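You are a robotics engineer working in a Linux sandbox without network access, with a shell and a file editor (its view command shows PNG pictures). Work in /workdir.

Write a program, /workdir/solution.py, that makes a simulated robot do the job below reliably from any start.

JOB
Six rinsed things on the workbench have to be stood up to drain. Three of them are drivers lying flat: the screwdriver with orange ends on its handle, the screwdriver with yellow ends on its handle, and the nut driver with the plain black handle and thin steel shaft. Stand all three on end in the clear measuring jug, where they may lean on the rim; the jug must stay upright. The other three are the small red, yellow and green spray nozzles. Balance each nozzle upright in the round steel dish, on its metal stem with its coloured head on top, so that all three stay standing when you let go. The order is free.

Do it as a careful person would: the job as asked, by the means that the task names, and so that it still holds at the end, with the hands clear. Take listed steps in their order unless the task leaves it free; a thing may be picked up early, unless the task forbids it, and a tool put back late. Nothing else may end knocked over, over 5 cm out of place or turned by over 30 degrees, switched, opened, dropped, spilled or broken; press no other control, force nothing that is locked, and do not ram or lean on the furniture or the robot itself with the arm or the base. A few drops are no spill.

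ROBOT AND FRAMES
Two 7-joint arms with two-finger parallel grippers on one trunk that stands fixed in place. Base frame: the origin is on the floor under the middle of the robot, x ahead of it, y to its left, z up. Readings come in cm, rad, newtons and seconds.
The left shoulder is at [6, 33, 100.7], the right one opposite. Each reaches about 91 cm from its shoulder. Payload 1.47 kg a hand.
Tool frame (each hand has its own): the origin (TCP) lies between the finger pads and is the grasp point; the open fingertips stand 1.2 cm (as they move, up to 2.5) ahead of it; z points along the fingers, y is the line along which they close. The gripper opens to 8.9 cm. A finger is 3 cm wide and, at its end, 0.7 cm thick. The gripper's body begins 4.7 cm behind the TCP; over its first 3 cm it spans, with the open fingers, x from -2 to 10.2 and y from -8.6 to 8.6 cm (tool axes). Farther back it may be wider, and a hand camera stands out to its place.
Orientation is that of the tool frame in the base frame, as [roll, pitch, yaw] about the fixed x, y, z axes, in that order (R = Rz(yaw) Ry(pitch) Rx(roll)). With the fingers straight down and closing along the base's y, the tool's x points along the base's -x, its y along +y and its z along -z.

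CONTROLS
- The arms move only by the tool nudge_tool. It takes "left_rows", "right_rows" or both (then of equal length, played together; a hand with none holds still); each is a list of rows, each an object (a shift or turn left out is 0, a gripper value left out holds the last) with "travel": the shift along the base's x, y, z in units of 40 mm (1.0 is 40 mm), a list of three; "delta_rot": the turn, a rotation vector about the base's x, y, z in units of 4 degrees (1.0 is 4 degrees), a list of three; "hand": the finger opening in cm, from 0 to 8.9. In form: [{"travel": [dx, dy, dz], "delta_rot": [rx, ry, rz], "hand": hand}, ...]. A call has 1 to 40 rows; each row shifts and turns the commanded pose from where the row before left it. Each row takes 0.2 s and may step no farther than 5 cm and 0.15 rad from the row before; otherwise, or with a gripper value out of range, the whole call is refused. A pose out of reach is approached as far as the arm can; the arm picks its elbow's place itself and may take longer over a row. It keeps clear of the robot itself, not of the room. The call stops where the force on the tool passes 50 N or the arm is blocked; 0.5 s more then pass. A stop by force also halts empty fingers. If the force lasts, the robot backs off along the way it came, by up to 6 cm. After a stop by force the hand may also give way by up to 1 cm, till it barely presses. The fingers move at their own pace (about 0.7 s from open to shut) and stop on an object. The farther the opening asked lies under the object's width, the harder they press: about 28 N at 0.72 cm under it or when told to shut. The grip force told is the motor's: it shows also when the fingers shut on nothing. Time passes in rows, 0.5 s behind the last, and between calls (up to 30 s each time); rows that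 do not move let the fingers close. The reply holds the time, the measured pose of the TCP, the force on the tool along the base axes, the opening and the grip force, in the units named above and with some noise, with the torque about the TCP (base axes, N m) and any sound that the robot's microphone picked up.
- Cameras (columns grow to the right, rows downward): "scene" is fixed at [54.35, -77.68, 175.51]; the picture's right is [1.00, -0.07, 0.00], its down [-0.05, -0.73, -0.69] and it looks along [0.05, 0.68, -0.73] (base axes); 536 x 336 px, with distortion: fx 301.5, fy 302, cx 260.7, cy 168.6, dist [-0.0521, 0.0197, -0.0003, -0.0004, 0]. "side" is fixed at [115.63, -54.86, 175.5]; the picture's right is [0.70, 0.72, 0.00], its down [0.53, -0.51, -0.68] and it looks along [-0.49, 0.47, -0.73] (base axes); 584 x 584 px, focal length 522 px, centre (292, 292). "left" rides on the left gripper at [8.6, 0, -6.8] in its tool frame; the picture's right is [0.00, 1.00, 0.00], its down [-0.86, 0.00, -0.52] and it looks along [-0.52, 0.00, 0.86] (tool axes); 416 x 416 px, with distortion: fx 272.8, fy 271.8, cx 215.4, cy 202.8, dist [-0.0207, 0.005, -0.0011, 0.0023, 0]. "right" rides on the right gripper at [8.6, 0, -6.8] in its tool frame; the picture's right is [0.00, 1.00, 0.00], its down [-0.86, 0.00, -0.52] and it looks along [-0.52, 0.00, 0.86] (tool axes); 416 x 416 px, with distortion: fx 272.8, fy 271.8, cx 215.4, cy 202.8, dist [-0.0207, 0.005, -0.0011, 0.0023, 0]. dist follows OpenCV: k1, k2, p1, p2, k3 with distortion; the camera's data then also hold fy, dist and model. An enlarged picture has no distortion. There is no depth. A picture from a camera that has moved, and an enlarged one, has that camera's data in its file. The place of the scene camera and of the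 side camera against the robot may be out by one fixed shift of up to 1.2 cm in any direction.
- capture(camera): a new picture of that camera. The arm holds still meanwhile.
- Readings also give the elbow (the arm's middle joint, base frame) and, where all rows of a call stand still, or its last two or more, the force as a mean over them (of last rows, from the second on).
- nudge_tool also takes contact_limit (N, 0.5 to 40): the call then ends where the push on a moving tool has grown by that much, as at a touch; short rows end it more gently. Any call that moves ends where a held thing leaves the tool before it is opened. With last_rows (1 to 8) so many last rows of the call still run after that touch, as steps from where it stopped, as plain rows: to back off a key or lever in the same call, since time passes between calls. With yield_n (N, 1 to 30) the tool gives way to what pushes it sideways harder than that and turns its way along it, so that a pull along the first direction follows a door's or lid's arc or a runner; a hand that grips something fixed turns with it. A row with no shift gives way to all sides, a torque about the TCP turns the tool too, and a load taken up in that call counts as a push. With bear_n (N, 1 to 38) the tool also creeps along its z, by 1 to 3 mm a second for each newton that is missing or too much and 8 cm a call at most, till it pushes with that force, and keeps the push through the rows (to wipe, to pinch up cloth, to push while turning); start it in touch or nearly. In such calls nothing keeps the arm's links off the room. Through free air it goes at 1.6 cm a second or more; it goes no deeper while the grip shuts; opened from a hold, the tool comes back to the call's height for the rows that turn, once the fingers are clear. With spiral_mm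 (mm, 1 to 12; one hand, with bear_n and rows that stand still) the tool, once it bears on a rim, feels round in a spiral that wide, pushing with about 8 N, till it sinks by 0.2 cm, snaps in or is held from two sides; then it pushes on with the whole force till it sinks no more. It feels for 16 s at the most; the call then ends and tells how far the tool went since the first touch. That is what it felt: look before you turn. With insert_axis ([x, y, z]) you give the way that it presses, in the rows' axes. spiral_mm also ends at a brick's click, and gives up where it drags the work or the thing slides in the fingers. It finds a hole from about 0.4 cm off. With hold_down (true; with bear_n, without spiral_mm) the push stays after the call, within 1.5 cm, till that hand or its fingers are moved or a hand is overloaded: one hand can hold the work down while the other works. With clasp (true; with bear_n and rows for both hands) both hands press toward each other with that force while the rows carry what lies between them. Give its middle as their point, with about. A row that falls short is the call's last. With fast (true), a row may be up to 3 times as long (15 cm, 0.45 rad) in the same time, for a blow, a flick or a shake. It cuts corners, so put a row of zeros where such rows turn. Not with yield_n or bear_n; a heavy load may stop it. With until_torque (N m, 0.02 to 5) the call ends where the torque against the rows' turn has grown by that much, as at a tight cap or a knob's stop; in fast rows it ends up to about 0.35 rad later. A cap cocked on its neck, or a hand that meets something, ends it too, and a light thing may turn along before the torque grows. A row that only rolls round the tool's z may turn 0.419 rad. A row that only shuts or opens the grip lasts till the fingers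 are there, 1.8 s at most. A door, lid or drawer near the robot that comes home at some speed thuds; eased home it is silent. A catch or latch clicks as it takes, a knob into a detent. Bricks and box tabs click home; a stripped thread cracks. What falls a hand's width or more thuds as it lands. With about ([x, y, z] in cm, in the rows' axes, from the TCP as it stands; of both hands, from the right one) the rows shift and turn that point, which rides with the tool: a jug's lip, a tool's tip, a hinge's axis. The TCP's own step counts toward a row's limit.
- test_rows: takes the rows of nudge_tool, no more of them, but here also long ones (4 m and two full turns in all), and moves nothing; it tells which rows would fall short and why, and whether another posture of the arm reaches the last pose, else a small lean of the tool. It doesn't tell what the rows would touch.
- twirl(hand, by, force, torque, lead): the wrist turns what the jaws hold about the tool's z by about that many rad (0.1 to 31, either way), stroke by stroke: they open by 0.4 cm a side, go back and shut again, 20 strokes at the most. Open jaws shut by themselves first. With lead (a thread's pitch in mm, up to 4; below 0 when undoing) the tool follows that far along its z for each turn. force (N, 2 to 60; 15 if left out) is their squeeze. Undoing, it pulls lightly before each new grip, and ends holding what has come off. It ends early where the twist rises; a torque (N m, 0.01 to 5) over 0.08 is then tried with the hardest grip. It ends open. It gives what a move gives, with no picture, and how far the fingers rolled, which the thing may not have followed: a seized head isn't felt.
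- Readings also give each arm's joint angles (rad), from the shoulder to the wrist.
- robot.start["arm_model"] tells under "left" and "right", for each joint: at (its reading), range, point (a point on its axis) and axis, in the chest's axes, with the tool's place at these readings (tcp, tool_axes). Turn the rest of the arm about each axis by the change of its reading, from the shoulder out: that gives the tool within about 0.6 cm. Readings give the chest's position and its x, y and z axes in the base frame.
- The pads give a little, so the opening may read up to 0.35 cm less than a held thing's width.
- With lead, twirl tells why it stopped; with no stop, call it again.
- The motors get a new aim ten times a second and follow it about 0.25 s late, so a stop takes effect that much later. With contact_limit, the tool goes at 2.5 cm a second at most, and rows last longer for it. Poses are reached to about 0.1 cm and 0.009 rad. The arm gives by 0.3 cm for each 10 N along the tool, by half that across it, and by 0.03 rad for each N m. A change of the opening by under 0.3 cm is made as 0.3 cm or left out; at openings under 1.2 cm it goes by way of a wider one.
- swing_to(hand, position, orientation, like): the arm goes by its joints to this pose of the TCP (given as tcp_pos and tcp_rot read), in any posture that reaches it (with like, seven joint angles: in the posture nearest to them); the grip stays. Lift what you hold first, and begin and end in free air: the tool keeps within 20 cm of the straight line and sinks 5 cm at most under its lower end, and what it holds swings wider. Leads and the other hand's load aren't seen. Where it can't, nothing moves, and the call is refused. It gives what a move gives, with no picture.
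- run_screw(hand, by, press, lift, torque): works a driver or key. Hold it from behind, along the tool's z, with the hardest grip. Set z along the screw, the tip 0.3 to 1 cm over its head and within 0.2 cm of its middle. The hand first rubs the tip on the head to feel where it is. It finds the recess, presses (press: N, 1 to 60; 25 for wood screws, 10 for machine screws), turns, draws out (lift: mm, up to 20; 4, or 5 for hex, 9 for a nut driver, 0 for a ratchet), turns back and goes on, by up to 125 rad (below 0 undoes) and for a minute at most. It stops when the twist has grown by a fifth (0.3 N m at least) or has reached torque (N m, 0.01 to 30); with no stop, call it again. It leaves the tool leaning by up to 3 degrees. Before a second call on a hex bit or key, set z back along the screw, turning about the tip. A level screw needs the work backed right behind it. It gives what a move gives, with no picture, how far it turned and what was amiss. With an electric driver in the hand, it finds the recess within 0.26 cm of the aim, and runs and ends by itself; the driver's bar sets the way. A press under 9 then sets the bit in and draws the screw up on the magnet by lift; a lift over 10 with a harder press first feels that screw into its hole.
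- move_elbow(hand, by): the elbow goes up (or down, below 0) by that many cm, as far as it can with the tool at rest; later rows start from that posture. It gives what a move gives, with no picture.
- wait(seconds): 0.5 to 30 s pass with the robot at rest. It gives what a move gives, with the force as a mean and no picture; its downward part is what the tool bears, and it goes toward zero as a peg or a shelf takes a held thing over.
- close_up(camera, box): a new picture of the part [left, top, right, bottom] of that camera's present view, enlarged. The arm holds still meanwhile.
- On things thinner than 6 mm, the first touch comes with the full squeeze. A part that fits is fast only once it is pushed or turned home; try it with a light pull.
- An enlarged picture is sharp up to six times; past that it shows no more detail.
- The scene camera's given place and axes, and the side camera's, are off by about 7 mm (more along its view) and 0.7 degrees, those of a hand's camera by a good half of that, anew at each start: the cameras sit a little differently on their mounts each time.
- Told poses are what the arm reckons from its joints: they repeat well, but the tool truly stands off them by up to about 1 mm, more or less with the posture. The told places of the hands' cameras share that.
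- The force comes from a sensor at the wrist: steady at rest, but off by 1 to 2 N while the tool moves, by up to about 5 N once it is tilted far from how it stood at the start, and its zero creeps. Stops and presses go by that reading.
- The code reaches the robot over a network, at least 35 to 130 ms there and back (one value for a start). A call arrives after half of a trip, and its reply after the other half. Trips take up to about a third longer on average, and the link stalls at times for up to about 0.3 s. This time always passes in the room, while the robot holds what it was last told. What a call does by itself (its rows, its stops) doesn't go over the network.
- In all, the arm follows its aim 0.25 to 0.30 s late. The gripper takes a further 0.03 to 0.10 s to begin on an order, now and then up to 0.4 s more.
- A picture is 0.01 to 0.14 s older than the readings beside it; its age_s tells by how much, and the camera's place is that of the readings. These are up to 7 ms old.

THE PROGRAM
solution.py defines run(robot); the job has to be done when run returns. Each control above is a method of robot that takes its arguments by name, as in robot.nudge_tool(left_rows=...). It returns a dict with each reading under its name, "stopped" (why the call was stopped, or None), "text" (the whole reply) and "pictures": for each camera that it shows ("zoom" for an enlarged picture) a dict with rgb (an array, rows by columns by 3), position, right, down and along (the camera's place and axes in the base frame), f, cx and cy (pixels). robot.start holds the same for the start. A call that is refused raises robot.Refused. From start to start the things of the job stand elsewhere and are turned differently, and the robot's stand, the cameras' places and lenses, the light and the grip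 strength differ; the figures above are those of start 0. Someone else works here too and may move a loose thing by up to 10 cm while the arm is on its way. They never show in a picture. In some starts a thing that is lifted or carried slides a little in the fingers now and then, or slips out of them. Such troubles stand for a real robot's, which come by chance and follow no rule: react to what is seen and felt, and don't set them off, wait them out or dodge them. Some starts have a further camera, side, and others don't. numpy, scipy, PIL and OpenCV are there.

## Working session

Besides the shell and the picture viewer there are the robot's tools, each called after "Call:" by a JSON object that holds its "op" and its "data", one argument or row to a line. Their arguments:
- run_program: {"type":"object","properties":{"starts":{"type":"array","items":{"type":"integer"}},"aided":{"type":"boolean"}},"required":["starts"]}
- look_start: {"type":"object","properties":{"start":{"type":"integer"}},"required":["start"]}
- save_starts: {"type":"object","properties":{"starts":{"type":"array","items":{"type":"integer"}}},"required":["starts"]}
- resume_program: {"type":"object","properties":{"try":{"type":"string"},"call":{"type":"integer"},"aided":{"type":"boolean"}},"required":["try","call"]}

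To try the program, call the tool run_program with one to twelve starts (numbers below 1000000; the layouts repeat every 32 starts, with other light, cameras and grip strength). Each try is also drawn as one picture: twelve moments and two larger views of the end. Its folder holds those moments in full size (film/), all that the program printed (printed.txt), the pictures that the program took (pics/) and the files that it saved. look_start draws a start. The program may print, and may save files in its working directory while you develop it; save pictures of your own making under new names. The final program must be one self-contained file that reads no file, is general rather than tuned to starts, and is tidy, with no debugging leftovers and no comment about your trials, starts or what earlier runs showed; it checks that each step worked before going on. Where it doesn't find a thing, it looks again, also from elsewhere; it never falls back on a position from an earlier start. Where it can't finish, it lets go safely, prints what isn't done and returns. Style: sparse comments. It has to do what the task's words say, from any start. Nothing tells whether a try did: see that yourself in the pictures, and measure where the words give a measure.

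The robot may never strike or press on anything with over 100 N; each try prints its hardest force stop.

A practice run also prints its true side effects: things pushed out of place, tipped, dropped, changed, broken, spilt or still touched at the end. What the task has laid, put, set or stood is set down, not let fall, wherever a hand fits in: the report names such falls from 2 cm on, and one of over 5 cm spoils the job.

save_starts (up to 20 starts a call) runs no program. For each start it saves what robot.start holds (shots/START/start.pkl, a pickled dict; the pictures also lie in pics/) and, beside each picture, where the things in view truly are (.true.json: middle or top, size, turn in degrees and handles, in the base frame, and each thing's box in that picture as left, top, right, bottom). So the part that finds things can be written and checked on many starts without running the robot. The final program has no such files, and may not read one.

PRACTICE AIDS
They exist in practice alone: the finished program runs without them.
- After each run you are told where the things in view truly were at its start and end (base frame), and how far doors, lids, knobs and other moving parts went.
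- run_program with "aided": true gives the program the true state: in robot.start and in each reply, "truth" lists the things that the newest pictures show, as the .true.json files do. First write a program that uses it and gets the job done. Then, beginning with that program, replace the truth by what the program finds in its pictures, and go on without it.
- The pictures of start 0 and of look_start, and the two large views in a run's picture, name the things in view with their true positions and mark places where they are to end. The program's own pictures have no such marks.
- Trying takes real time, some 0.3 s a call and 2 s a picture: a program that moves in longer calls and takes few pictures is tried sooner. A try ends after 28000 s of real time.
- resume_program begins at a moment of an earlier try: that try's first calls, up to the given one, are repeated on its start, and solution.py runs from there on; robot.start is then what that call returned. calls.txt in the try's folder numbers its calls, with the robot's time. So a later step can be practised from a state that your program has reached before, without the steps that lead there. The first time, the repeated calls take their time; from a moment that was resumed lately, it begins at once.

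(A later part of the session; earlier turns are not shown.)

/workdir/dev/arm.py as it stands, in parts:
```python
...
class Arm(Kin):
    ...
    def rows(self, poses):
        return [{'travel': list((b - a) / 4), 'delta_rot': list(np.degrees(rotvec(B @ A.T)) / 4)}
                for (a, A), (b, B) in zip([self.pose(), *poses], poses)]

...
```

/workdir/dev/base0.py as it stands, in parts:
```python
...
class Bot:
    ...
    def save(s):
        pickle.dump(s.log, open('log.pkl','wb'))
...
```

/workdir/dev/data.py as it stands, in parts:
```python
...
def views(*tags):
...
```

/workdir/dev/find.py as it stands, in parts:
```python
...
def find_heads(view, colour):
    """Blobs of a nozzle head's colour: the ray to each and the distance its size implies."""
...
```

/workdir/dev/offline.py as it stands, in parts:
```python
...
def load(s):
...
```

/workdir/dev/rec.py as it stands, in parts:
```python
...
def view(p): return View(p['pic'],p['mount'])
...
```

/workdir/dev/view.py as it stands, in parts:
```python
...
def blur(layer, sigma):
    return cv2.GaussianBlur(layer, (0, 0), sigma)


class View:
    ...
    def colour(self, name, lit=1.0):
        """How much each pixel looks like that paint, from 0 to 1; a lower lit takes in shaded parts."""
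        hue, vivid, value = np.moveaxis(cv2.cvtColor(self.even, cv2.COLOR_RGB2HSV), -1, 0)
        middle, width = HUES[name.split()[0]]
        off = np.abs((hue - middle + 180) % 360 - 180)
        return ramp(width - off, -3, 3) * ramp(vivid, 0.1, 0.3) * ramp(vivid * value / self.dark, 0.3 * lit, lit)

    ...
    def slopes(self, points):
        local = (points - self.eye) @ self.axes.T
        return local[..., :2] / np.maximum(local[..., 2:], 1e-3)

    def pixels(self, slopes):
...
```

```bash
cd /workdir/dev; cat pv.py; python - <<'EOF'
import pickle
P=pickle.load(open('/workdir/runs/022_start125/views.pkl','rb'))
print([(i,p['n'],p['tag'][:14]) for i,p in enumerate(P) if 395<p['n']<535])
EOF
awk '/ 851.8 #396 == take/{on=1} /#414/{on=0} on' ../runs/022_start125/log.txt | grep -v " wait" | cut -c1-150
```

```text
import sys,pickle,numpy as np
from PIL import Image, ImageDraw
# pv.py out cols size run:idx,idx ...
out=sys.argv[1]; cols=int(sys.argv[2]); size=int(sys.argv[3]); ims=[]
for a in sys.argv[4:]:
    run,sel=a.split(':'); P=pickle.load(open(f'/workdir/runs/{run}/views.pkl','rb'))
    idx=[int(i) for i in sel.split(',')] if sel[0].isdigit() else [i for i,p in enumerate(P) if p['tag'].startswith(sel)]
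    for i in idx:
        m=Image.fromarray(np.uint8(P[i]['pic']['rgb'])).resize((size,size),Image.LANCZOS)
        ImageDraw.Draw(m).text((2,2),f"{run[-7:]} {i} #{P[i]['n']} {P[i]['tag'][:22]}",fill=(0,255,255)); ims.append(m)
rows=(len(ims)+cols-1)//cols; W=Image.new('RGB',(cols*size,rows*size))
for i,m in enumerate(ims): W.paste(m,(i%cols*size,i//cols*size))
W.save(out)
[(79, 396, 'locate red noz'), (80, 400, 'take red nozzl'), (81, 408, 'carry red nozz'), (82, 419, 'locate jug'), (83, 424, 'locate dish'), (84, 427, 'inspect dish'), (85, 430, 'inspect dish'), (86, 433, 'locate dish'), (87, 436, 'inspect dish'), (88, 439, 'inspect dish'), (89, 442, 'locate yellow '), (90, 445, 'locate yellow '), (91, 449, 'take yellow no'), (92, 454, 'locate dish'), (93, 457, 'inspect dish'), (94, 460, 'inspect dish'), (95, 463, 'locate yellow '), (96, 466, 'locate yellow '), (97, 470, 'take yellow no'), (98, 475, 'locate dish'), (99, 478, 'inspect dish'), (100, 481, 'inspect dish'), (101, 484, 'locate yellow '), (102, 487, 'locate yellow '), (103, 491, 'take yellow no'), (104, 496, 'locate dish'), (105, 499, 'inspect dish'), (106, 502, 'inspect dish'), (107, 505, 'locate yellow '), (108, 508, 'locate yellow '), (109, 512, 'take yellow no'), (110, 517, 'locate dish'), (111, 520, 'inspect dish'), (112, 523, 'inspect dish'), (113, 526, 'locate yellow '), (114, 529, 'locate yellow '), (115, 533, 'take yellow no')]
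 851.8 #396 == take red nozzle [ 59.15 -17.79  90.39] [ 0.47 -0.05 -0.88] q [ 0.38 -0.   -0.05  2.16 -0.38  0.57 -2.42]
 855.2 #397   r nudge [ 53.78 -24.74 106.34] w 3.39 g 0.0 F [-0.3  0.3  0.2] T [-2. -5. -5.]  
 855.2 #397 route 1 3.0
 860.6 #398   r nudge [ 59.09 -17.77  98.35] w 3.39 g 0.0 F [-0.4  0.4  0. ] T [-3. -7. -5.]  
 860.6 #398    off 0.18 [ 0.38 -0.   -0.05  2.16 -0.38  0.57 -2.42]
 861.7 #400 shift [-0.32 -0.1   0.  ]
 864.3 #401   r nudge [ 58.8  -17.92  93.88] w 3.39 g 0.1 F [-0.4  0.5  0.1] T [-4. -5. -6.]  
 867.7 #402   r nudge [ 58.82 -17.89  90.38] w 3.39 g 0.0 F [-0.3  0.2  0.1] T [-1. -5. -3.]  
 868.7 #403   r nudge [ 58.83 -17.89  90.39] w 2.11 g 27.7 F [-0.2  0.3  0.4] T [-3. -7. -5.]  
 868.7 #403    TRUE spray nozzle [ 60.5 -18.   88.3] -100.0 73
 869.8 #404 expect [ 0.01 -0.    2.65] [-0.71 -0.    0.71]
 869.8 #404 == carry red nozzle 3.33 [ 0.69 -0.16 -0.71] [ 0.53  0.1  -0.12  2.15 -1.12  0.47  1.56]
 869.8 #404 low path 50 top 99.78 depth 7.19
 880.1 #405   r nudge [ 59.96 -15.2   97.29] w 2.11 g 28.7 F [-0.7  0.3 -0.2] T [-2. -7. -3.]  
 880.1 #405    HELD spray nozzle [-0.42 -0.08  2.66] tilt 3
 880.1 #405    TRUE spray nozzle [ 63.6 -18.9  88.3] -101.0 73
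 882.7 #406   r nudge [ 61.12 -13.68  94.67] w 2.11 g 27.5 F [-0.5  0.1  0.1] T [ 1. -4. -2.]  
 882.7 #406    HELD spray nozzle [-0.39 -0.04  2.67] tilt 1
 883.7 #407    HELD spray nozzle [-0.4  -0.02  2.68] tilt 1
 883.7 #408    HELD spray nozzle [-0.4  -0.02  2.68] tilt 1
 883.7 #408 dish [ 61.2  -16.34] 0.37805048 0.37805635
 886.3 #409   r nudge [ 61.17 -13.69  91.75] w 2.11 g 28.4 F [-0.5  0.3  0. ] T [-2. -5. -6.]  
 886.3 #409    HELD spray nozzle [-0.43 -0.05  2.62] tilt 1
 886.3 #409    HELD spray nozzle [-3.42 -0.25  0.6 ] tilt 0
 887.3 #410    HELD spray nozzle [-0.43 -0.04  2.64] tilt 1
 887.3 #410    HELD spray nozzle [-3.42 -0.24  0.61] tilt 0
 890.8 #411   r nudge [ 61.18 -13.64  91.13] w 2.11 g 27.7 F [-0.2  0.2  0.5] T [ 1. -3. -4.] stopped in row 15 (right hand): the force on the tool ch
 890.8 #411    HELD spray nozzle [-0.4  -0.01  2.61] tilt 1
 890.8 #411    HELD spray nozzle [-2.9  -0.21  0.11] tilt 2
 891.9 #412    HELD spray nozzle [-0.4  -0.01  2.61] tilt 1
 891.9 #412    HELD spray nozzle [-2.9  -0.21  0.11] tilt 2
 891.9 #412 touch True [0.02 0.04 0.54]
 892.9 #413   r nudge [ 61.18 -13.64  91.12] w 3.12 g 0.1 F [-0.3  0.2  0.3] T [ 1. -2. -4.]  
 892.9 #413    TRUE spray nozzle [ 62.7 -14.   88.9] 62.0 0
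 896.3 #415   r nudge [ 61.13 -13.63  97.12] w 3.12 g 0.1 F [-0.3  0.2  0.2] T [ 0. -3. -3.]  
 896.3 #415 == locate jug
 896.3 #415 route 1 2.3
 899.8 #416   r nudge [ 44.   -36.94 126.  ] w 3.12 g 0.2 F [0.  0.3 0.1] T [ 0.  0. -6.]  
 899.8 #416    off 0.82 [-0.15 -0.79 -0.01  2.2   0.13  0.96 -0.19]
 899.8 #416 route 1 1.3
 903.0 #417   l nudge [ 54.2    1.55 120.87] w 8.89 g 0.1 F [0.2 0.  0.5] T [1. 5. 0.]  
 903.0 #417    off 0.21 [ 0.68  0.2  -0.02  1.19 -0.21  1.47  0.65]
 904.0 #419 saw {'jug': ([60.4, 1.8, 88.1], 0.88), 'dis': ([61.5, -15.8], 1.21)}
 904.0 #419 stands orange screwdriver [63.62  0.21 96.62] 0.85011876 True
 904.0 #419 stands yellow screwdriver [57.46 -0.18 97.04] 0.8701744 True
 904.0 #419 stands nut driver [60.47  5.74 97.9 ] 0.95 True
 904.0 #419 == locate dish
 904.0 #419 route 1 1.3
 909.0 #420   l nudge [ 44.05  37.01 125.96] w 8.89 g 0.1 F [0.  0.3 0.6] T [-2.  6. -3.]  
 909.0 #420    off 0.39 [-0.15 -0.79 -0.01  2.2   0.13  0.96 -0.19]
 909.0 #420 route 1 1.1
 911.4 #421   r nudge [ 55.77 -15.88 114.93] w 3.12 g 0.1 F [-0.3 -0.2  0.7] T [ 4. -2. -2.]  
 911.4 #421    off 0.42 [ 0.39 -0.08 -0.    1.72 -0.14  1.18  0.42]
 912.6 #422   r nudge [ 55.75 -15.89 114.87] w 8.89 g 0.0 F [-0.3  0.4  0.2] T [-4. -5. -4.]  
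 913.7 #424 saw {'jug': ([59.7, 1.2, 88.1], 0.4), 'dis': ([61.1, -16.1], 1.08)}
 913.7 #424 == inspect dish
 913.7 #424 route 1 0.8
 915.8 #425   r nudge [ 54.91 -10.99 106.91] w 8.89 g 0.1 F [-0.3  0.   0.4] T [ 2. -5. -3.]  
 915.8 #425    off 0.39 [ 0.44 -0.02 -0.    1.85 -0.04  1.04  0.16]
 916.8 #427 route 1 1.0
 918.3 #428   r nudge [ 55.22 -23.02 106.4 ] w 8.89 g 0.0 F [-0.3  0.   0.1] T [ 2. -3. -3.]  
 918.3 #428    off 0.46 [ 0.23 -0.18 -0.    2.07 -0.1   0.91  0.28]
 919.4 #430 saw {'jug': ([62.2, -20.1, 163.1], 0.36), 'dis': ([61.1, -16.2], 1.17)}
 919.4 #430 head red nozzle [ 62.51 -14.18  89.97] 0.0
 919.4 #430 head red nozzle [ 62.51 -14.18  89.97] 0.0
 919.4 #430 head red nozzle [ 62.51 -14.18  89.97] 0.0
 919.4 #430 head red nozzle [ 62.51 -14.18  89.97] 0.0
 919.4 #430 head green nozzle [ 59.12 -13.12  89.85] 0.02
 919.4 #430 head green nozzle [ 59.12 -13.12  89.85] 0.02
 919.4 #430 head green nozzle [ 59.12 -13.12  89.85] 0.02
 919.4 #430 head green nozzle [ 59.12 -13.12  89.85] 0.02
 919.4 #430 head yellow nozzle [ 64.17 -19.46  88.68] 0.03
 919.4 #430 head yellow nozzle [ 64.7  -20.33  86.47] 0.3
 919.4 #430 nozzle red nozzle 2.79 [-0. -0. -1.]
 919.4 #430 nozzle green nozzle 2.67 [-0. -0. -1.]
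 919.4 #430 stem 148.5 11.33
 919.4 #430 nozzle yellow nozzle 1.5 [-0.82  0.5  -0.29]
 919.4 #430 == locate dish
 919.4 #430 route 1 0.7
 921.5 #431   r nudge [ 55.31 -16.23 114.9 ] w 8.89 g 0.0 F [-0.4  0.3  0.2] T [-2. -6. -5.]  
 921.5 #431    off 0.35 [ 0.38 -0.1  -0.    1.74 -0.14  1.18  0.42]
 922.6 #433 saw {'jug': ([60.2, 1.6, 88.5], 0.32), 'dis': ([61.1, -16.1], 1.08)}
 922.6 #433 == inspect dish
 922.6 #433 route 1 0.7
 924.9 #434   r nudge [ 54.96 -10.97 106.73] w 8.89 g 0.1 F [-0.3  0.2  0.4] T [-1. -5. -3.]  
 924.9 #434    off 0.31 [ 0.44 -0.02 -0.    1.85 -0.04  1.04  0.15]
 925.9 #436 route 1 0.9
 927.4 #437   r nudge [ 55.29 -23.03 106.37] w 8.89 g 0.0 F [-0.5  0.1  0.1] T [ 1. -6. -3.]  
 927.4 #437    off 0.49 [ 0.23 -0.18 -0.    2.07 -0.1   0.91  0.28]
 928.5 #439 saw {'jug': ([62.2, -20.1, 189.8], 0.34), 'dis': ([61.2, -16.3], 1.16)}
 928.5 #439 head red nozzle [ 62.51 -14.18  89.95] 0.03
 928.5 #439 head red nozzle [ 62.51 -14.18  89.95] 0.03
 928.5 #439 head red nozzle [ 62.51 -14.18  89.95] 0.03
 928.5 #439 head red nozzle [ 62.51 -14.18  89.95] 0.03
 928.5 #439 head green nozzle [ 59.13 -13.14  89.82] 0.04
 928.5 #439 head green nozzle [ 59.13 -13.14  89.82] 0.04
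 928.5 #439 head green nozzle [ 59.13 -13.14  89.82] 0.04
 928.5 #439 head green nozzle [ 59.13 -13.14  89.82] 0.04
 928.5 #439 nozzle red nozzle 2.77 [-0. -0. -1.]
 928.5 #439 nozzle green nozzle 2.64 [-0. -0. -1.]
 928.5 #439 == locate yellow nozzle
 928.5 #439 route 1 0.8
 930.4 #440   r nudge [ 58.46 -12.43 105.06] w 8.89 g 0.2 F [-0.3  0.1  0.7] T [ 1. -3. -3.]  
 930.4 #440    off 0.34 [ 0.43  0.04 -0.01  1.86 -0.18  0.93  0.51]
 931.4 #442 route 1 1.0
 933.2 #443   r nudge [ 58.39 -26.43 105.03] w 8.89 g 0.1 F [-0.2  0.4  0.2] T [-4. -3. -5.]  
 933.2 #443    off 0.48 [ 0.14 -0.09 -0.    2.02 -0.07  0.87  0.18]
 934.2 #445 saw {'jug': ([62.7, -22.2, 178.4], 0.29), 'dis': ([61.3, -16.1], 1.08)}
 934.2 #445 head yellow nozzle [ 64.23 -19.47  88.47] 0.03
 934.2 #445 head yellow nozzle [ 64.48 -19.98  86.59] 0.26
 934.2 #445 head yellow nozzle [ 64.55 -19.68  89.34] 0.33
 934.2 #445 head yellow nozzle [ 64.81 -20.19  87.49] 0.07
 934.2 #445 nozzle yellow nozzle 0.31 [0. 0. 1.]
 934.2 #445 == turn yellow nozzle
 934.2 #445 turn plan turning_move [ 64.55 -29.57  90.23] [ 0.  0. -1.]
 934.2 #445 == take yellow nozzle [ 64.81 -20.19  90.98] [ 0.  0. -1.] q [ 0.21  0.45  0.    1.37 -0.    1.32 -0.26]
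 938.7 #446   r nudge [ 58.41 -26.39 105.04] w 4.56 g 0.1 F [-0.4  0.2  0. ] T [-1. -5. -4.]  
 938.7 #446 route 1 0.9
 940.6 #447   r nudge [ 64.75 -20.18  98.86] w 4.56 g 0.0 F [-0.1  0.4  0.1] T [-3. -2. -3.]  
 940.6 #447    off 0.41 [ 0.21  0.45  0.    1.37 -0.    1.32 -0.26]
 941.6 #449 shift [-0.97  0.48  0.  ]
 941.6 #449 TROUBLE yellow nozzle the yellow nozzle was not where it had been
 944.5 #450   r nudge [ 64.79 -20.2  106.95] w 4.56 g 0.1 F [-0.4  0.   0.1] T [ 3. -7. -2.]  
 944.5 #450 == locate dish
 944.5 #450 route 1 1.1
 946.6 #451   r nudge [ 55.43 -16.04 114.85] w 4.56 g 0.0 F [-0.5  0.1  0.1] T [ 2. -6. -3.]  
 946.6 #451    off 0.38 [ 0.39 -0.09 -0.    1.73 -0.14  1.18  0.42]
 948.0 #452   r nudge [ 55.48 -16.07 114.87] w 8.85 g 0.0 F [-0.4  0.2  0.3] T [ 0. -5. -3.]  
 949.0 #454 saw {'jug': ([60.2, 1.6, 89.0], 0.37), 'dis': ([61.1, -16.1], 1.09)}
 949.0 #454 == inspect dish
 949.0 #454 route 1 0.7
 951.1 #455   r nudge [ 54.98 -11.   106.8 ] w 8.85 g 0.1 F [-0.5  0.   0.3] T [ 2. -6. -4.]  
 951.1 #455    off 0.34 [ 0.44 -0.02 -0.    1.85 -0.04  1.04  0.15]
 952.1 #457 route 1 0.9
 954.4 #458   r nudge [ 55.38 -22.95 106.36] w 8.85 g 0.1 F [-0.3  0.2  0.3] T [-1. -4. -3.]  
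 954.4 #458    off 0.51 [ 0.23 -0.18 -0.    2.07 -0.1   0.91  0.28]
 955.5 #460 saw {'jug': ([61.3, -20.4, 188.2], 0.32), 'dis': ([61.2, -16.2], 1.16)}
 955.5 #460 head red nozzle [ 62.51 -14.18  89.91] 0.04
 955.5 #460 head red nozzle [ 62.51 -14.18  89.91] 0.04
 955.5 #460 head red nozzle [ 62.51 -14.18  89.91] 0.04
 955.5 #460 head red nozzle [ 62.51 -14.18  89.91] 0.04
 955.5 #460 head green nozzle [ 59.13 -13.12  89.79] 0.05
 955.5 #460 head green nozzle [ 59.13 -13.12  89.79] 0.05
 955.5 #460 head green nozzle [ 59.13 -13.12  89.79] 0.05
 955.5 #460 head green nozzle [ 59.13 -13.12  89.79] 0.05
 955.5 #460 nozzle red nozzle 2.73 [-0. -0. -1.]
 955.5 #460 nozzle green nozzle 2.61 [-0. -0. -1.]
 955.5 #460 == locate yellow nozzle
 955.5 #460 route 1 0.8
 958.1 #461   r nudge [ 59.07 -13.36 104.37] w 8.85 g 0.0 F [-0.3  0.3  0.2] T [-2. -4. -4.]  
 958.1 #461    off 0.37 [ 0.42  0.05 -0.01  1.87 -0.17  0.91  0.49]
 959.2 #463 route 1 1.0
 961.7 #464   r nudge [ 59.05 -27.06 104.32] w 8.85 g 0.1 F [-0.5  0.2  0.1] T [-1. -7. -3.]  
 961.7 #464    off 0.5 [ 0.13 -0.07 -0.    2.02 -0.06  0.85  0.16]
 962.8 #466 saw {'jug': ([63.4, -22.5, 168.5], 0.32), 'dis': ([61.1, -15.9], 0.98)}
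 962.8 #466 head yellow nozzle [ 64.2  -19.45  88.5 ] 0.04
 962.8 #466 head yellow nozzle [ 64.42 -19.85  86.84] 0.25
 962.8 #466 head yellow nozzle [ 64.2  -19.45  88.5 ] 0.04
 962.8 #466 head yellow nozzle [ 64.42 -19.85  86.84] 0.25
 962.8 #466 stem 153.0 16.67
 962.8 #466 nozzle yellow nozzle 1.32 [-0.85  0.43 -0.29]
 962.8 #466 == turn yellow nozzle
 962.8 #466 turn plan turning_move [ 66.55 -28.42  88.76] [-0.   -0.14 -0.99]
 962.8 #466 == take yellow nozzle [ 63.27 -18.75  90.16] [ 0.11 -0.08 -0.99] q [ 0.3   0.33 -0.02  1.59 -0.12  1.13 -2.17]
 968.3 #467   r nudge [ 59.05 -27.05 104.31] w 3.43 g 0.1 F [-0.4  0.1  0. ] T [ 0. -7. -3.]  
 968.3 #467 route 1 2.7
 973.9 #468   r nudge [ 63.18 -18.75  98.19] w 3.43 g 0.1 F [-0.1  0.   0.2] T [ 1. -3. -2.]  
 973.9 #468    off 0.27 [ 0.3   0.33 -0.02  1.59 -0.12  1.13 -2.17]
 975.0 #470 shift [ 0.  0. 10.]
 975.0 #470 TROUBLE yellow nozzle the yellow nozzle was not where it had been
 977.9 #471   r nudge [ 63.18 -18.8  106.17] w 3.43 g 0.1 F [-0.1  0.2  0. ] T [ 0. -3. -3.]  
 977.9 #471 == locate dish
 977.9 #471 route 1 3.0
 982.6 #472   r nudge [ 55.33 -15.92 114.88] w 3.43 g 0.1 F [-0.2  0.1  0. ] T [ 1. -4. -4.]  
 982.6 #472    off 0.29 [ 0.39 -0.09 -0.    1.74 -0.14  1.18  0.43]
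 983.8 #473   r nudge [ 55.46 -15.87 114.88] w 8.89 g 0.0 F [-0.2 -0.1  0.2] T [ 3. -3. -3.]  
 984.8 #475 saw {'jug': ([60.1, 1.6, 91.2], 0.49), 'dis': ([61.1, -16.1], 1.09)}
 984.8 #475 == inspect dish
 984.8 #475 route 1 0.6
 987.0 #476   r nudge [ 54.87 -10.91 106.77] w 8.89 g 0.1 F [-0.2  0.1  0.6] T [ 0. -3. -3.]  
 987.0 #476    off 0.26 [ 0.44 -0.02 -0.    1.85 -0.04  1.04  0.15]
 988.1 #478 route 1 0.8
 989.6 #479   r nudge [ 55.26 -23.03 106.28] w 8.89 g 0.0 F [-0.3  0.3  0.1] T [-2. -4. -4.]  
 989.6 #479    off 0.46 [ 0.23 -0.18 -0.    2.07 -0.1   0.91  0.28]
 990.7 #481 saw {'jug': ([61.3, -20.4, 188.7], 0.35), 'dis': ([61.1, -16.3], 1.16)}
 990.7 #481 head red nozzle [ 62.48 -14.18  89.96] 0.03
 990.7 #481 head red nozzle [ 62.48 -14.18  89.96] 0.03
 990.7 #481 head red nozzle [ 62.48 -14.18  89.96] 0.03
 990.7 #481 head red nozzle [ 62.48 -14.18  89.96] 0.03
 990.7 #481 head green nozzle [ 59.12 -13.13  89.81] 0.03
 990.7 #481 head green nozzle [ 59.12 -13.13  89.81] 0.03
 990.7 #481 head green nozzle [ 59.12 -13.13  89.81] 0.03
 990.7 #481 head green nozzle [ 59.12 -13.13  89.81] 0.03
 990.7 #481 nozzle red nozzle 2.78 [-0. -0. -1.]
 990.7 #481 nozzle green nozzle 2.63 [-0. -0. -1.]
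 990.7 #481 == locate yellow nozzle
 990.7 #481 route 1 0.8
 992.6 #482   r nudge [ 58.55 -12.49 105.1 ] w 8.89 g 0.2 F [-0.3 -0.2  0.3] T [ 4. -4. -2.]  
 992.6 #482    off 0.32 [ 0.43  0.04 -0.01  1.86 -0.18  0.93  0.51]
 993.6 #484 route 1 1.0
 995.4 #485   r nudge [ 58.37 -26.44 104.95] w 8.89 g 0.1 F [-0.4  0.1  0. ] T [ 0. -7. -3.]  
 995.4 #485    off 0.45 [ 0.14 -0.09 -0.    2.02 -0.07  0.87  0.18]
 996.4 #487 saw {'jug': ([61.4, -27.0, 160.2], 0.26), 'dis': ([61.0, -16.2], 1.02)}
 996.4 #487 head yellow nozzle [ 64.22 -19.45  88.46] 0.03
 996.4 #487 head yellow nozzle [ 64.44 -19.94  86.61] 0.23
 996.4 #487 head yellow nozzle [ 64.53 -19.63  89.22] 0.33
 996.4 #487 head yellow nozzle [ 64.76 -20.13  87.39] 0.1
 996.4 #487 nozzle yellow nozzle 0.21 [0. 0. 1.]
 996.4 #487 == turn yellow nozzle
 996.4 #487 turn plan turning_move [ 64.55 -29.57  90.23] [ 0.  0. -1.]
 996.4 #487 == take yellow nozzle [ 64.76 -20.13  90.98] [ 0.  0. -1.] q [ 0.22  0.45  0.    1.38 -0.    1.32 -0.52]
1002.0 #488   r nudge [ 58.4  -26.4  105.03] w 4.64 g 0.1 F [-0.3  0.2  0.2] T [-1. -4. -4.]  
1002.0 #488 route 1 1.1
1004.2 #489   r nudge [ 64.73 -20.15  98.92] w 4.6 g 0.0 F [-0.7 -0.2  0.2] T [  4. -11.  -2.]  
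1004.2 #489    off 0.37 [ 0.22  0.45  0.    1.38 -0.    1.32 -0.52]
1005.2 #491 shift [-0.88  0.31  0.  ]
1005.2 #491 TROUBLE yellow nozzle the yellow nozzle was not where it had been
1008.2 #492   r nudge [ 64.73 -20.05 106.94] w 4.6 g 0.0 F [-0.2  0.2  0.2] T [-1. -5. -2.]  
1008.2 #492 == locate dish
1008.2 #492 route 1 1.3
1010.6 #493   r nudge [ 55.29 -16.18 114.94] w 4.6 g 0.2 F [-0.5  0.2  0.2] T [-1. -7. -3.]  
1010.6 #493    off 0.35 [ 0.39 -0.1  -0.    1.74 -0.14  1.18  0.42]
1011.8 #494   r nudge [ 55.27 -16.15 114.89] w 8.89 g 0.1 F [-0.3  0.   0.2] T [ 2. -5. -2.]  
1012.8 #496 saw {'jug': ([60.2, 1.6, 88.5], 0.29), 'dis': ([61.1, -16.1], 1.08)}
1012.8 #496 == inspect dish
1012.8 #496 route 1 0.7
1015.1 #497   r nudge [ 54.94 -11.02 106.89] w 8.89 g 0.1 F [-0.3 -0.2  0.1] T [ 4. -5. -2.]  
1015.1 #497    off 0.32 [ 0.44 -0.02 -0.    1.85 -0.04  1.04  0.15]
1016.1 #499 route 1 0.9
1018.5 #500   r nudge [ 55.32 -22.9  106.34] w 8.89 g 0.1 F [-0.4 -0.1  0. ] T [ 3. -6. -2.]  
1018.5 #500    off 0.47 [ 0.23 -0.18 -0.    2.07 -0.1   0.91  0.28]
1019.6 #502 saw {'jug': ([62.3, -20.0, 162.8], 0.31), 'dis': ([61.2, -16.3], 1.16)}
1019.6 #502 head red nozzle [ 62.5  -14.21  89.95] 0.04
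1019.6 #502 head red nozzle [ 62.5  -14.21  89.95] 0.04
1019.6 #502 head red nozzle [ 62.5  -14.21  89.95] 0.04
1019.6 #502 head red nozzle [ 62.5  -14.21  89.95] 0.04
1019.6 #502 head green nozzle [ 59.13 -13.15  89.86] 0.04
1019.6 #502 head green nozzle [ 59.13 -13.15  89.86] 0.04
1019.6 #502 head green nozzle [ 59.13 -13.15  89.86] 0.04
1019.6 #502 head green nozzle [ 59.13 -13.15  89.86] 0.04
1019.6 #502 nozzle red nozzle 2.77 [-0. -0. -1.]
1019.6 #502 nozzle green nozzle 2.68 [-0. -0. -1.]
1019.6 #502 == locate yellow nozzle
1019.6 #502 route 1 0.8
1022.4 #503   r nudge [ 59.03 -13.24 104.41] w 8.89 g 0.1 F [-0.4  0.   0.1] T [ 1. -7. -2.]  
1022.4 #503    off 0.33 [ 0.42  0.05 -0.01  1.87 -0.17  0.91  0.49]
1023.5 #505 route 1 1.0
1025.2 #506   r nudge [ 58.93 -27.13 104.31] w 8.89 g 0.1 F [-0.4  0.1  0.2] T [ 0. -7. -3.]  
1025.2 #506    off 0.46 [ 0.13 -0.07 -0.    2.02 -0.06  0.85  0.16]
1026.3 #508 saw {'jug': ([63.0, -22.7, 153.5], 0.32), 'dis': ([61.2, -15.9], 0.94)}
1026.3 #508 head yellow nozzle [ 64.24 -19.46  88.44] 0.03
1026.3 #508 head yellow nozzle [ 64.45 -19.86  86.8 ] 0.25
1026.3 #508 head yellow nozzle [ 64.24 -19.46  88.44] 0.03
1026.3 #508 head yellow nozzle [ 64.45 -19.86  86.8 ] 0.25
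1026.3 #508 stem 153.0 16.75
1026.3 #508 nozzle yellow nozzle 1.26 [-0.85  0.43 -0.29]
1026.3 #508 == turn yellow nozzle
1026.3 #508 turn plan turning_move [ 66.55 -28.42  88.76] [-0.   -0.14 -0.99]
1026.3 #508 == take yellow nozzle [ 63.31 -18.76  90.16] [ 0.11 -0.08 -0.99] q [ 0.3   0.33 -0.02  1.59 -0.12  1.13 -2.17]
1031.8 #509   r nudge [ 58.94 -27.09 104.31] w 3.39 g 0.1 F [-0.4  0.1  0.2] T [ 0. -6. -2.]  
1031.8 #509 route 1 2.7
1036.7 #510   r nudge [ 63.34 -18.78  98.13] w 3.39 g 0.1 F [-0.3  0.   0.5] T [ 2. -6. -2.]  
1036.7 #510    off 0.26 [ 0.3   0.33 -0.02  1.59 -0.12  1.13 -2.17]
1037.8 #512 shift [ 0.  0. 10.]
1037.8 #512 TROUBLE yellow nozzle the yellow nozzle was not where it had been
1040.9 #513   r nudge [ 63.33 -18.82 106.21] w 3.39 g 0.1 F [-0.2  0.2  0.1] T [-1. -4. -2.]  
1040.9 #513 == locate dish
1040.9 #513 route 1 3.0
1045.6 #514   r nudge [ 55.43 -15.89 114.88] w 3.39 g 0.1 F [-0.3 -0.1  0.1] T [ 3. -5. -2.]  
1045.6 #514    off 0.27 [ 0.39 -0.09 -0.    1.73 -0.14  1.18  0.43]
1047.2 #515   r nudge [ 55.43 -15.88 114.87] w 8.89 g 0.1 F [-0.6  0.1  0.3] T [ 1. -9. -3.]  
1048.2 #517 saw {'jug': ([60.1, 1.5, 89.7], 0.47), 'dis': ([61.1, -16.1], 1.08)}
1048.2 #517 == inspect dish
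1048.2 #517 route 1 0.7
1050.5 #518   r nudge [ 54.96 -11.02 106.87] w 8.89 g 0.0 F [-0.4  0.1  0.3] T [ 0. -7. -2.]  
1050.5 #518    off 0.24 [ 0.44 -0.02 -0.    1.85 -0.04  1.04  0.15]
1051.6 #520 route 1 0.8
1053.1 #521   r nudge [ 55.31 -22.92 106.29] w 8.89 g 0.2 F [-0.8  0.4 -0.1] T [ -3. -12.  -4.]  
1053.1 #521    off 0.43 [ 0.23 -0.18 -0.    2.07 -0.1   0.91  0.28]
1054.2 #523 saw {'jug': ([61.2, -20.4, 158.0], 0.35), 'dis': ([61.2, -16.3], 1.16)}
1054.2 #523 head red nozzle [ 62.5  -14.2   89.98] 0.03
1054.2 #523 head red nozzle [ 62.5  -14.2   89.98] 0.03
1054.2 #523 head red nozzle [ 62.5  -14.2   89.98] 0.03
1054.2 #523 head red nozzle [ 62.5  -14.2   89.98] 0.03
1054.2 #523 head green nozzle [ 59.14 -13.14  89.82] 0.02
1054.2 #523 head green nozzle [ 59.14 -13.14  89.82] 0.02
1054.2 #523 head green nozzle [ 59.14 -13.14  89.82] 0.02
1054.2 #523 head green nozzle [ 59.14 -13.14  89.82] 0.02
1054.2 #523 nozzle red nozzle 2.8 [-0. -0. -1.]
1054.2 #523 nozzle green nozzle 2.64 [-0. -0. -1.]
1054.2 #523 == locate yellow nozzle
1054.2 #523 route 1 0.8
1056.2 #524   r nudge [ 58.54 -12.47 105.08] w 8.89 g 0.1 F [-0.4  0.1  0.2] T [ 0. -6. -3.]  
1056.2 #524    off 0.29 [ 0.43  0.04 -0.01  1.86 -0.18  0.93  0.51]
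1057.3 #526 route 1 1.0
1059.0 #527   r nudge [ 58.4  -26.42 104.92] w 8.89 g 0.0 F [-0.3 -0.1  0.2] T [ 3. -5. -1.]  
1059.0 #527    off 0.42 [ 0.14 -0.09 -0.    2.02 -0.07  0.87  0.18]
1060.1 #529 saw {'jug': ([63.5, -18.7, 221.3], 0.3), 'dis': ([61.3, -16.1], 1.04)}
1060.1 #529 head yellow nozzle [ 64.21 -19.46  88.41] 0.02
1060.1 #529 head yellow nozzle [ 64.41 -19.97  86.5 ] 0.23
1060.1 #529 head yellow nozzle [ 64.21 -19.46  88.41] 0.02
1060.1 #529 head yellow nozzle [ 64.41 -19.97  86.5 ] 0.23
1060.1 #529 stem 153.0 16.17
1060.1 #529 nozzle yellow nozzle 1.23 [-0.85  0.43 -0.29]
1060.1 #529 == turn yellow nozzle
1060.1 #529 turn plan turning_move [ 66.55 -28.42  88.76] [-0.   -0.14 -0.99]
1060.1 #529 == take yellow nozzle [ 63.28 -18.76  90.16] [ 0.11 -0.08 -0.99] q [ 0.3   0.33 -0.02  1.59 -0.12  1.13 -2.17]
1065.7 #530   r nudge [ 58.43 -26.41 104.94] w 3.35 g 0.0 F [-0.6  0.2  0.3] T [-1. -9. -2.]  
1065.7 #530 route 1 2.7
1070.4 #531   r nudge [ 63.3  -18.83  98.21] w 3.35 g 0.1 F [-0.5 -0.4  0.2] T [ 6. -9. -2.]  
1070.4 #531    off 0.25 [ 0.3   0.33 -0.02  1.59 -0.12  1.13 -2.17]
1071.4 #533 shift [ 0.  0. 10.]
1073.9 #534   r nudge [ 63.31 -18.75  93.63] w 3.35 g 0.1 F [-0.4  0.1  0.4] T [ 1. -7. -3.]  
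1077.3 #535   r nudge [ 63.32 -18.77  90.18] w 3.35 g 0.0 F [-0.5  0.2  0.3] T [-1. -8. -2.]  
1078.3 #536   r nudge [ 63.32 -18.77  90.17] w 2.18 g 28.1 F [-0.5  0.   0.5] T [ 2. -9. -2.]  
1078.3 #536    TRUE spray nozzle [ 63.5 -18.9  88.3] -109.0 77
1079.4 #537 expect [ 0.1  -0.    2.14] [ 0.99 -0.    0.16]
1079.4 #537 low path 17 top 96.03 depth 12.96
1084.8 #538   r nudge [ 66.54 -28.43  90.78] w 2.18 g 27.9 F [-0.3  0.2 -0.1] T [-1. -7. -2.]  
1084.8 #538    HELD spray nozzle [ 0.09 -0.04  1.89] tilt 77
1086.0 #539   r nudge [ 66.56 -28.44  89.98] w 2.18 g 27.5 F [-0.3  0.1  0. ] T [ 0. -6. -1.]  
1086.0 #539    HELD spray nozzle [ 0.1  -0.06  1.88] tilt 77
1087.1 #540    HELD spray nozzle [ 0.09 -0.07  1.82] tilt 77
1093.0 #541   r nudge [ 66.54 -28.42  88.8 ] w 2.18 g 27.4 F [-0.5  0.1  0.6] T [  0. -10.  -2.] stopped in row 27 (right hand): the force on the tool
1093.0 #541    HELD spray nozzle [ 0.09 -0.04  1.91] tilt 77
1094.0 #542    HELD spray nozzle [ 0.08 -0.04  1.91] tilt 77
1094.0 #542 touch True [-0.01  0.01  0.04]
1095.0 #543   r nudge [ 66.54 -28.41  88.8 ] w 3.16 g 0.0 F [-0.4  0.1  0.3] T [ 1. -8. -2.]  
1095.0 #543    TRUE spray nozzle [ 66.5 -28.6  86.9] -159.0 73
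1098.3 #545   r nudge [ 66.53 -28.45  95.8 ] w 3.16 g 0.1 F [-0.3  0.   0.1] T [ 1. -6. -2.]  
1098.3 #545 == locate yellow nozzle
1098.3 #545 route 1 2.1
1101.7 #546   r nudge [ 60.74 -22.38 103.65] w 3.16 g 0.0 F [-0.4  0.   0.1] T [ 1. -7. -3.]  
1101.7 #546    off 0.53 [ 0.22  0.02 -0.01  1.94 -0.1   0.85  0.27]
1102.9 #547   r nudge [ 60.81 -22.49 103.68] w 8.89 g 0.1 F [-0.4  0.   0.2] T [ 2. -7. -3.]  
1104.0 #549 route 1 1.1
1105.7 #550   r nudge [ 60.7  -36.5  103.65] w 8.89 g 0.1 F [-0.5  0.3  0. ] T [-1. -9. -3.]  
1105.7 #550    off 0.66 [-0.07 -0.02  0.    1.98  0.03  0.83 -0.08]
1106.7 #552 saw {'jug': ([63.1, -36.6, 150.5], 0.29), 'dis': ([61.1, -16.1], 0.9)}
1106.7 #552 head yellow nozzle [ 66.34 -29.61  87.03] 0.01
1106.7 #552 head yellow nozzle [ 66.34 -29.61  87.03] 0.01
1106.7 #552 head yellow nozzle [ 66.34 -29.61  87.03] 0.01
1106.7 #552 head yellow nozzle [ 66.34 -29.61  87.03] 0.01
1106.7 #552 stem 86.38 32.17
1106.7 #552 nozzle yellow nozzle 1.25 [ 0.06  0.95 -0.29]
1106.7 #552 == take yellow nozzle [ 66.32 -29.91  88.99] [ 0.03  0.47 -0.88] q [-0.18  0.47  0.08  1.47  0.48  1.27  1.36]
1110.3 #553   r nudge [ 60.71 -36.5  103.65] w 4.64 g 0.0 F [-0.6  0.3 -0.1] T [ -3. -11.  -4.]  
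1110.3 #553 route 1 1.7
1114.1 #554   r nudge [ 66.36 -29.92  97.02] w 4.6 g 0.0 F [-0.7  0.   0.3] T [ -1. -11.  -7.]  
1114.1 #554    off 0.75 [-0.18  0.47  0.08  1.47  0.48  1.27  1.36]
1115.2 #556 shift [0.18 0.3  0.  ]
1117.7 #557   r nudge [ 66.46 -29.57  92.41] w 4.6 g 0.0 F [-0.6 -0.1  0.1] T [  2. -11.  -6.]  
1121.2 #558   r nudge [ 66.43 -29.56  89.08] w 4.6 g 0.0 F [-0.3  0.1  0.1] T [ 0. -7. -5.]  
1122.3 #559   r nudge [ 66.42 -29.56  89.09] w 2.18 g 28.2 F [-0.5 -0.2  0.3] T [ 3. -9. -5.]  
1122.3 #559    TRUE spray nozzle [ 66.4 -28.5  87. ] -164.0 75
1123.4 #560 expect [0.11 0.   2.72] [-0.71  0.    0.71]
1123.4 #560 == carry yellow nozzle 2.36 [ 0.69 -0.16 -0.71] [ 0.41 -0.01 -0.1   2.28 -1.18  0.4   1.55]
1123.4 #560 low path 29 top 97.28 depth 12.82
1131.0 #561   r nudge [ 59.42 -18.47  94.51] w 2.18 g 28.0 F [-0.5  0.  -0.3] T [ 2. -8. -2.]  
1131.0 #561    HELD spray nozzle [0.24 0.02 2.36] tilt 7
1132.1 #562    HELD spray nozzle [0.2  0.04 2.36] tilt 6
1132.1 #563    HELD spray nozzle [0.2  0.04 2.36] tilt 6
1132.1 #563 dish [ 61.56 -16.14] 0.49693707 0.49533862
1134.5 #564   r nudge [ 59.48 -18.5   91.84] w 2.18 g 28.1 F [-0.6  0.   0. ] T [ 2. -7. -1.]  
1134.5 #564    HELD spray nozzle [ 0.22 -0.    2.41] tilt 6
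1135.5 #565    HELD spray nozzle [0.19 0.01 2.32] tilt 6
1141.8 #566   r nudge [ 59.47 -18.47  90.51] w 2.18 g 27.9 F [-0.8  0.2  0.6] T [  2. -10.  -2.] stopped in row 28 (right hand): the force on the tool
1141.8 #566    HELD spray nozzle [0.2  0.04 2.33] tilt 6
1142.8 #567    HELD spray nozzle [0.2  0.03 2.33] tilt 6
1142.8 #567 touch True [ 0.06 -0.02 -0.08]
1143.8 #568   r nudge [ 59.47 -18.48  90.5 ] w 3.16 g 0.1 F [-0.7  0.  -0.1] T [  1. -10.  -2.]  
1143.8 #568    TRUE spray nozzle [ 61.2 -19.1  89. ] -58.0 1
1144.9 #569    TRUE spray nozzle [ 61.2 -19.1  88.9] -58.0 0
1147.3 #570   r nudge [ 59.48 -18.51  96.6 ] w 3.16 g 0.2 F [-0.6  0.  -0.1] T [  2. -10.  -2.]  
1147.3 #570 == locate jug
1147.3 #570 route 2 3.3
1152.7 #571   r nudge [ 44.04 -23.93 137.93] w 3.16 g 0.0 F [-0.6  0.3  0.2] T [ 0. -6. -5.]  
1152.7 #571    off 1.3 [-0.08 -0.57  0.23  1.67  0.01  1.25  0.16]
1155.7 #572   r nudge [ 44.07 -36.97 126.02] w 3.16 g 0.0 F [-0.5  0.   0. ] T [ 2. -8. -3.]  
1155.7 #572    off 1.26 [-0.15 -0.79 -0.01  2.2   0.13  0.96 -0.19]
1155.7 #572 route 1 1.3
1158.7 #573   l nudge [ 54.64   1.78 121.04] w 8.89 g 0.0 F [0.  0.  1.6] T [ 1. 10.  1.]  
1158.7 #573    off 0.26 [ 0.67  0.21 -0.02  1.18 -0.21  1.47  0.64]
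1159.8 #575 saw {'jug': ([60.4, 1.8, 89.0], 0.87), 'dis': ([61.6, -15.9], 1.2)}
1159.8 #575 stands orange screwdriver [63.62  0.28 96.62] 0.85398597 True
1159.8 #575 stands yellow screwdriver [57.34 -0.23 97.1 ] 0.8698073 True
1159.8 #575 stands nut driver [60.51  5.79 97.94] 0.95 True
1159.8 #575 == locate dish
1159.8 #575 route 1 1.3
1164.5 #576   l nudge [ 44.09  36.96 125.93] w 8.89 g 0.1 F [0.1 0.6 1.4] T [-6. 17. -6.]  
1164.5 #576    off 0.34 [-0.15 -0.79 -0.01  2.2   0.13  0.96 -0.19]
1164.5 #576 route 1 1.3
1167.3 #577   r nudge [ 55.87 -15.85 114.84] w 3.16 g 0.0 F [-0.2 -0.1  0.2] T [ 4. -7. -2.]  
1167.3 #577    off 1.01 [ 0.39 -0.08 -0.    1.72 -0.14  1.18  0.42]
1168.5 #578   r nudge [ 55.8  -15.85 114.81] w 8.89 g 0.0 F [-0.4  0.1  0.1] T [ 0. -8. -4.]  
1169.5 #580 saw {'jug': ([60.0, 1.6, 90.0], 0.45), 'dis': ([61.1, -16.1], 1.1)}
1169.5 #580 == inspect dish
1169.5 #580 route 1 1.4
1171.6 #581   r nudge [ 54.96 -10.98 106.84] w 8.89 g 0.1 F [-0.6  0.3  0.3] T [ -3. -10.  -3.]  
1171.6 #581    off 0.98 [ 0.44 -0.02 -0.    1.85 -0.04  1.04  0.15]
1172.7 #583 route 1 1.6
1174.4 #584   r nudge [ 55.34 -23.02 106.42] w 8.89 g 0.1 F [-0.2  0.2  0.2] T [-2. -4. -3.]  
1174.4 #584    off 1.02 [ 0.23 -0.18 -0.    2.07 -0.1   0.91  0.28]
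1175.5 #586 saw {'jug': ([61.4, -20.4, 156.9], 0.36), 'dis': ([61.2, -16.2], 1.13)}
1175.5 #586 head red nozzle [ 62.52 -14.16  89.95] 0.05
1175.5 #586 head red nozzle [ 62.52 -14.16  89.95] 0.05
1175.5 #586 head red nozzle [ 62.52 -14.16  89.95] 0.05
1175.5 #586 head red nozzle [ 62.52 -14.16  89.95] 0.05
1175.5 #586 head green nozzle [ 59.14 -13.11  89.88] 0.06
1175.5 #586 head green nozzle [ 59.14 -13.11  89.88] 0.06
1175.5 #586 head green nozzle [ 59.14 -13.11  89.88] 0.06
1175.5 #586 head green nozzle [ 59.14 -13.11  89.88] 0.06
1175.5 #586 head yellow nozzle [ 60.96 -19.17  89.85] 0.02
1175.5 #586 head yellow nozzle [ 60.96 -19.17  89.85] 0.02
1175.5 #586 head yellow nozzle [ 60.96 -19.17  89.85] 0.02
1175.5 #586 head yellow nozzle [ 60.96 -19.17  89.85] 0.02
1175.5 #586 nozzle red nozzle 2.77 [-0. -0. -1.]
1175.5 #586 nozzle green nozzle 2.7 [-0. -0. -1.]
1175.5 #586 nozzle yellow nozzle 2.67 [-0. -0. -1.]
1175.5 #586 == final
1175.5 #586 route 1 1.7
1178.6 #587   r nudge [ 43.92 -37.05 125.95] w 8.89 g 0.1 F [-0.3 -0.2 -0.1] T [ 3. -7. -2.]  
1178.6 #587    off 0.98 [-0.15 -0.79 -0.01  2.2   0.13  0.96 -0.19]
```

```bash
cd /workdir/dev; python pv.py /tmp/a.png 3 416 022_start125:89,90,91,97,80,88
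```

```text
(no output)
```

View /tmp/a.png

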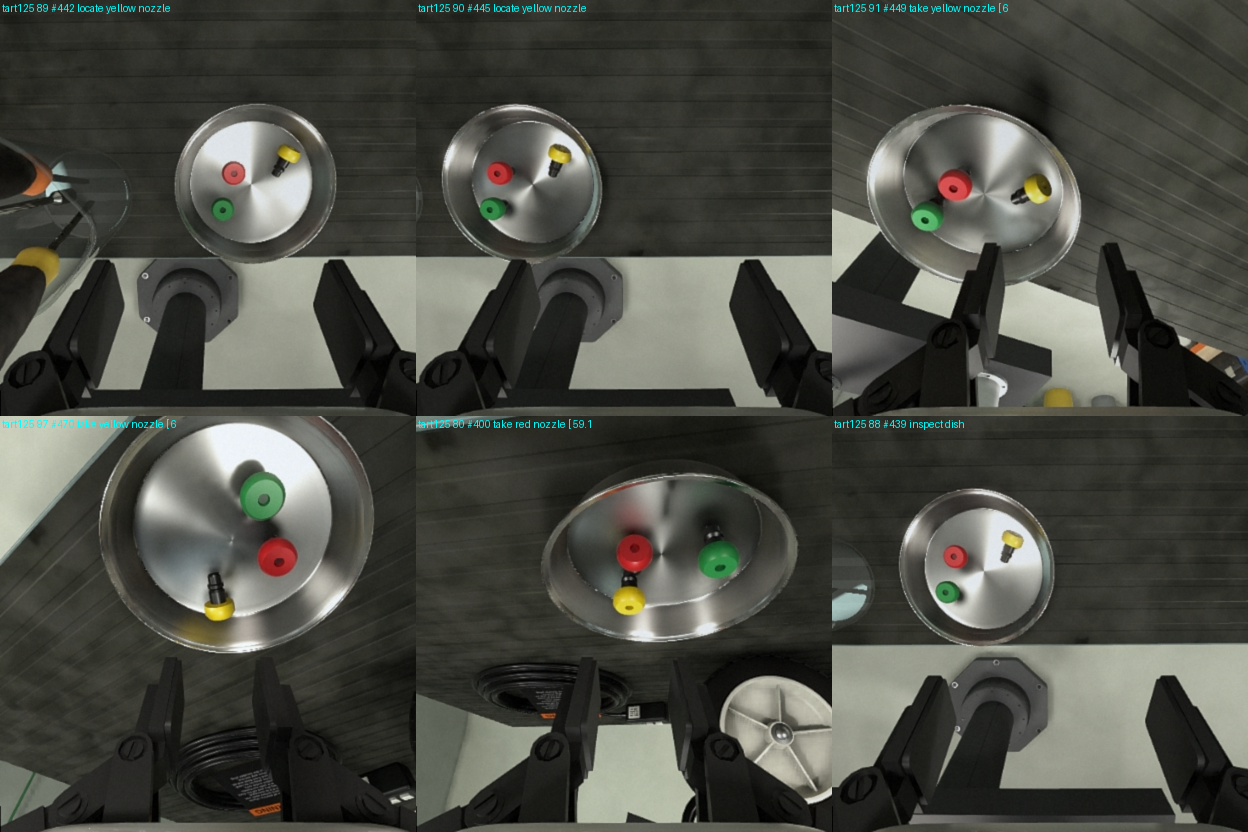

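```bash
cd /workdir/dev; cat > /tmp/t_m.py <<'EOF'
import sys; sys.path.insert(0,'/workdir/dev')
from rec import *
from PIL import Image
P=pickle.load(open('/workdir/runs/022_start125/views.pkl','rb'))
head=np.array([64.2,-19.45,88.5]); rows=[]
for i in (89,90,88,97):
    v=view(P[i]); c=v.pixels(v.slopes(head)).astype(int); s=np.s_[c[1]-30:c[1]+30,c[0]-30:c[0]+30]
    hsv=cv2.cvtColor(v.even,cv2.COLOR_RGB2HSV)
    L=[v.rgb[s]]+[np.repeat(x[s][...,None],3,2) for x in (255*blur(v.colour('yellow',1.0),.7),255*blur(v.colour('yellow',.55),.7),255*hsv[...,1],hsv[...,1]*hsv[...,2])]
    rows.append(np.hstack(L)); print(i,v.dark,[(round(d/np.linalg.norm(head-v.eye),2),round(np.linalg.norm(np.cross(head-v.eye,r)),2)) for r,d in find_heads(v,'yellow')], np.round((hsv[...,1]*hsv[...,2])[c[1]-14:c[1]+30:3,c[0]]/v.dark,1))
Image.fromarray(np.uint8(np.vstack(rows).clip(0,255))).resize((900,720),Image.NEAREST).save('/tmp/a.png')
EOF
python /tmp/t_m.py
```

```text
89 33.85558 [(np.float64(1.11), np.float64(0.05)), (np.float64(1.73), np.float64(2.07)), (np.float64(0.78), np.float64(0.8))] [0.1 0.2 0.9 3.1 3.9 4.  4.4 2.8 0.3 0.1 0.2 0.2 0.1 0.2 0.3]
90 35.075558 [(np.float64(1.09), np.float64(0.02)), (np.float64(0.67), np.float64(1.08))] [0.4 0.1 1.  2.  3.4 4.  4.2 3.1 0.4 0.1 0.1 0.1 0.1 0.2 0.1]
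88 35.70689 [(np.float64(1.24), np.float64(0.04)), (np.float64(0.68), np.float64(1.26))] [0.3 0.3 0.5 2.2 3.1 3.5 3.6 2.  0.2 0.2 0.1 0.1 0.2 0.1 0.1]
97 34.51322 [(np.float64(0.61), np.float64(1.53)), (np.float64(0.58), np.float64(1.67))] [0.1 0.1 0.  0.1 0.1 2.  4.5 4.3 3.8 4.9 4.5 0.9 0.8 1.  1. ]
```

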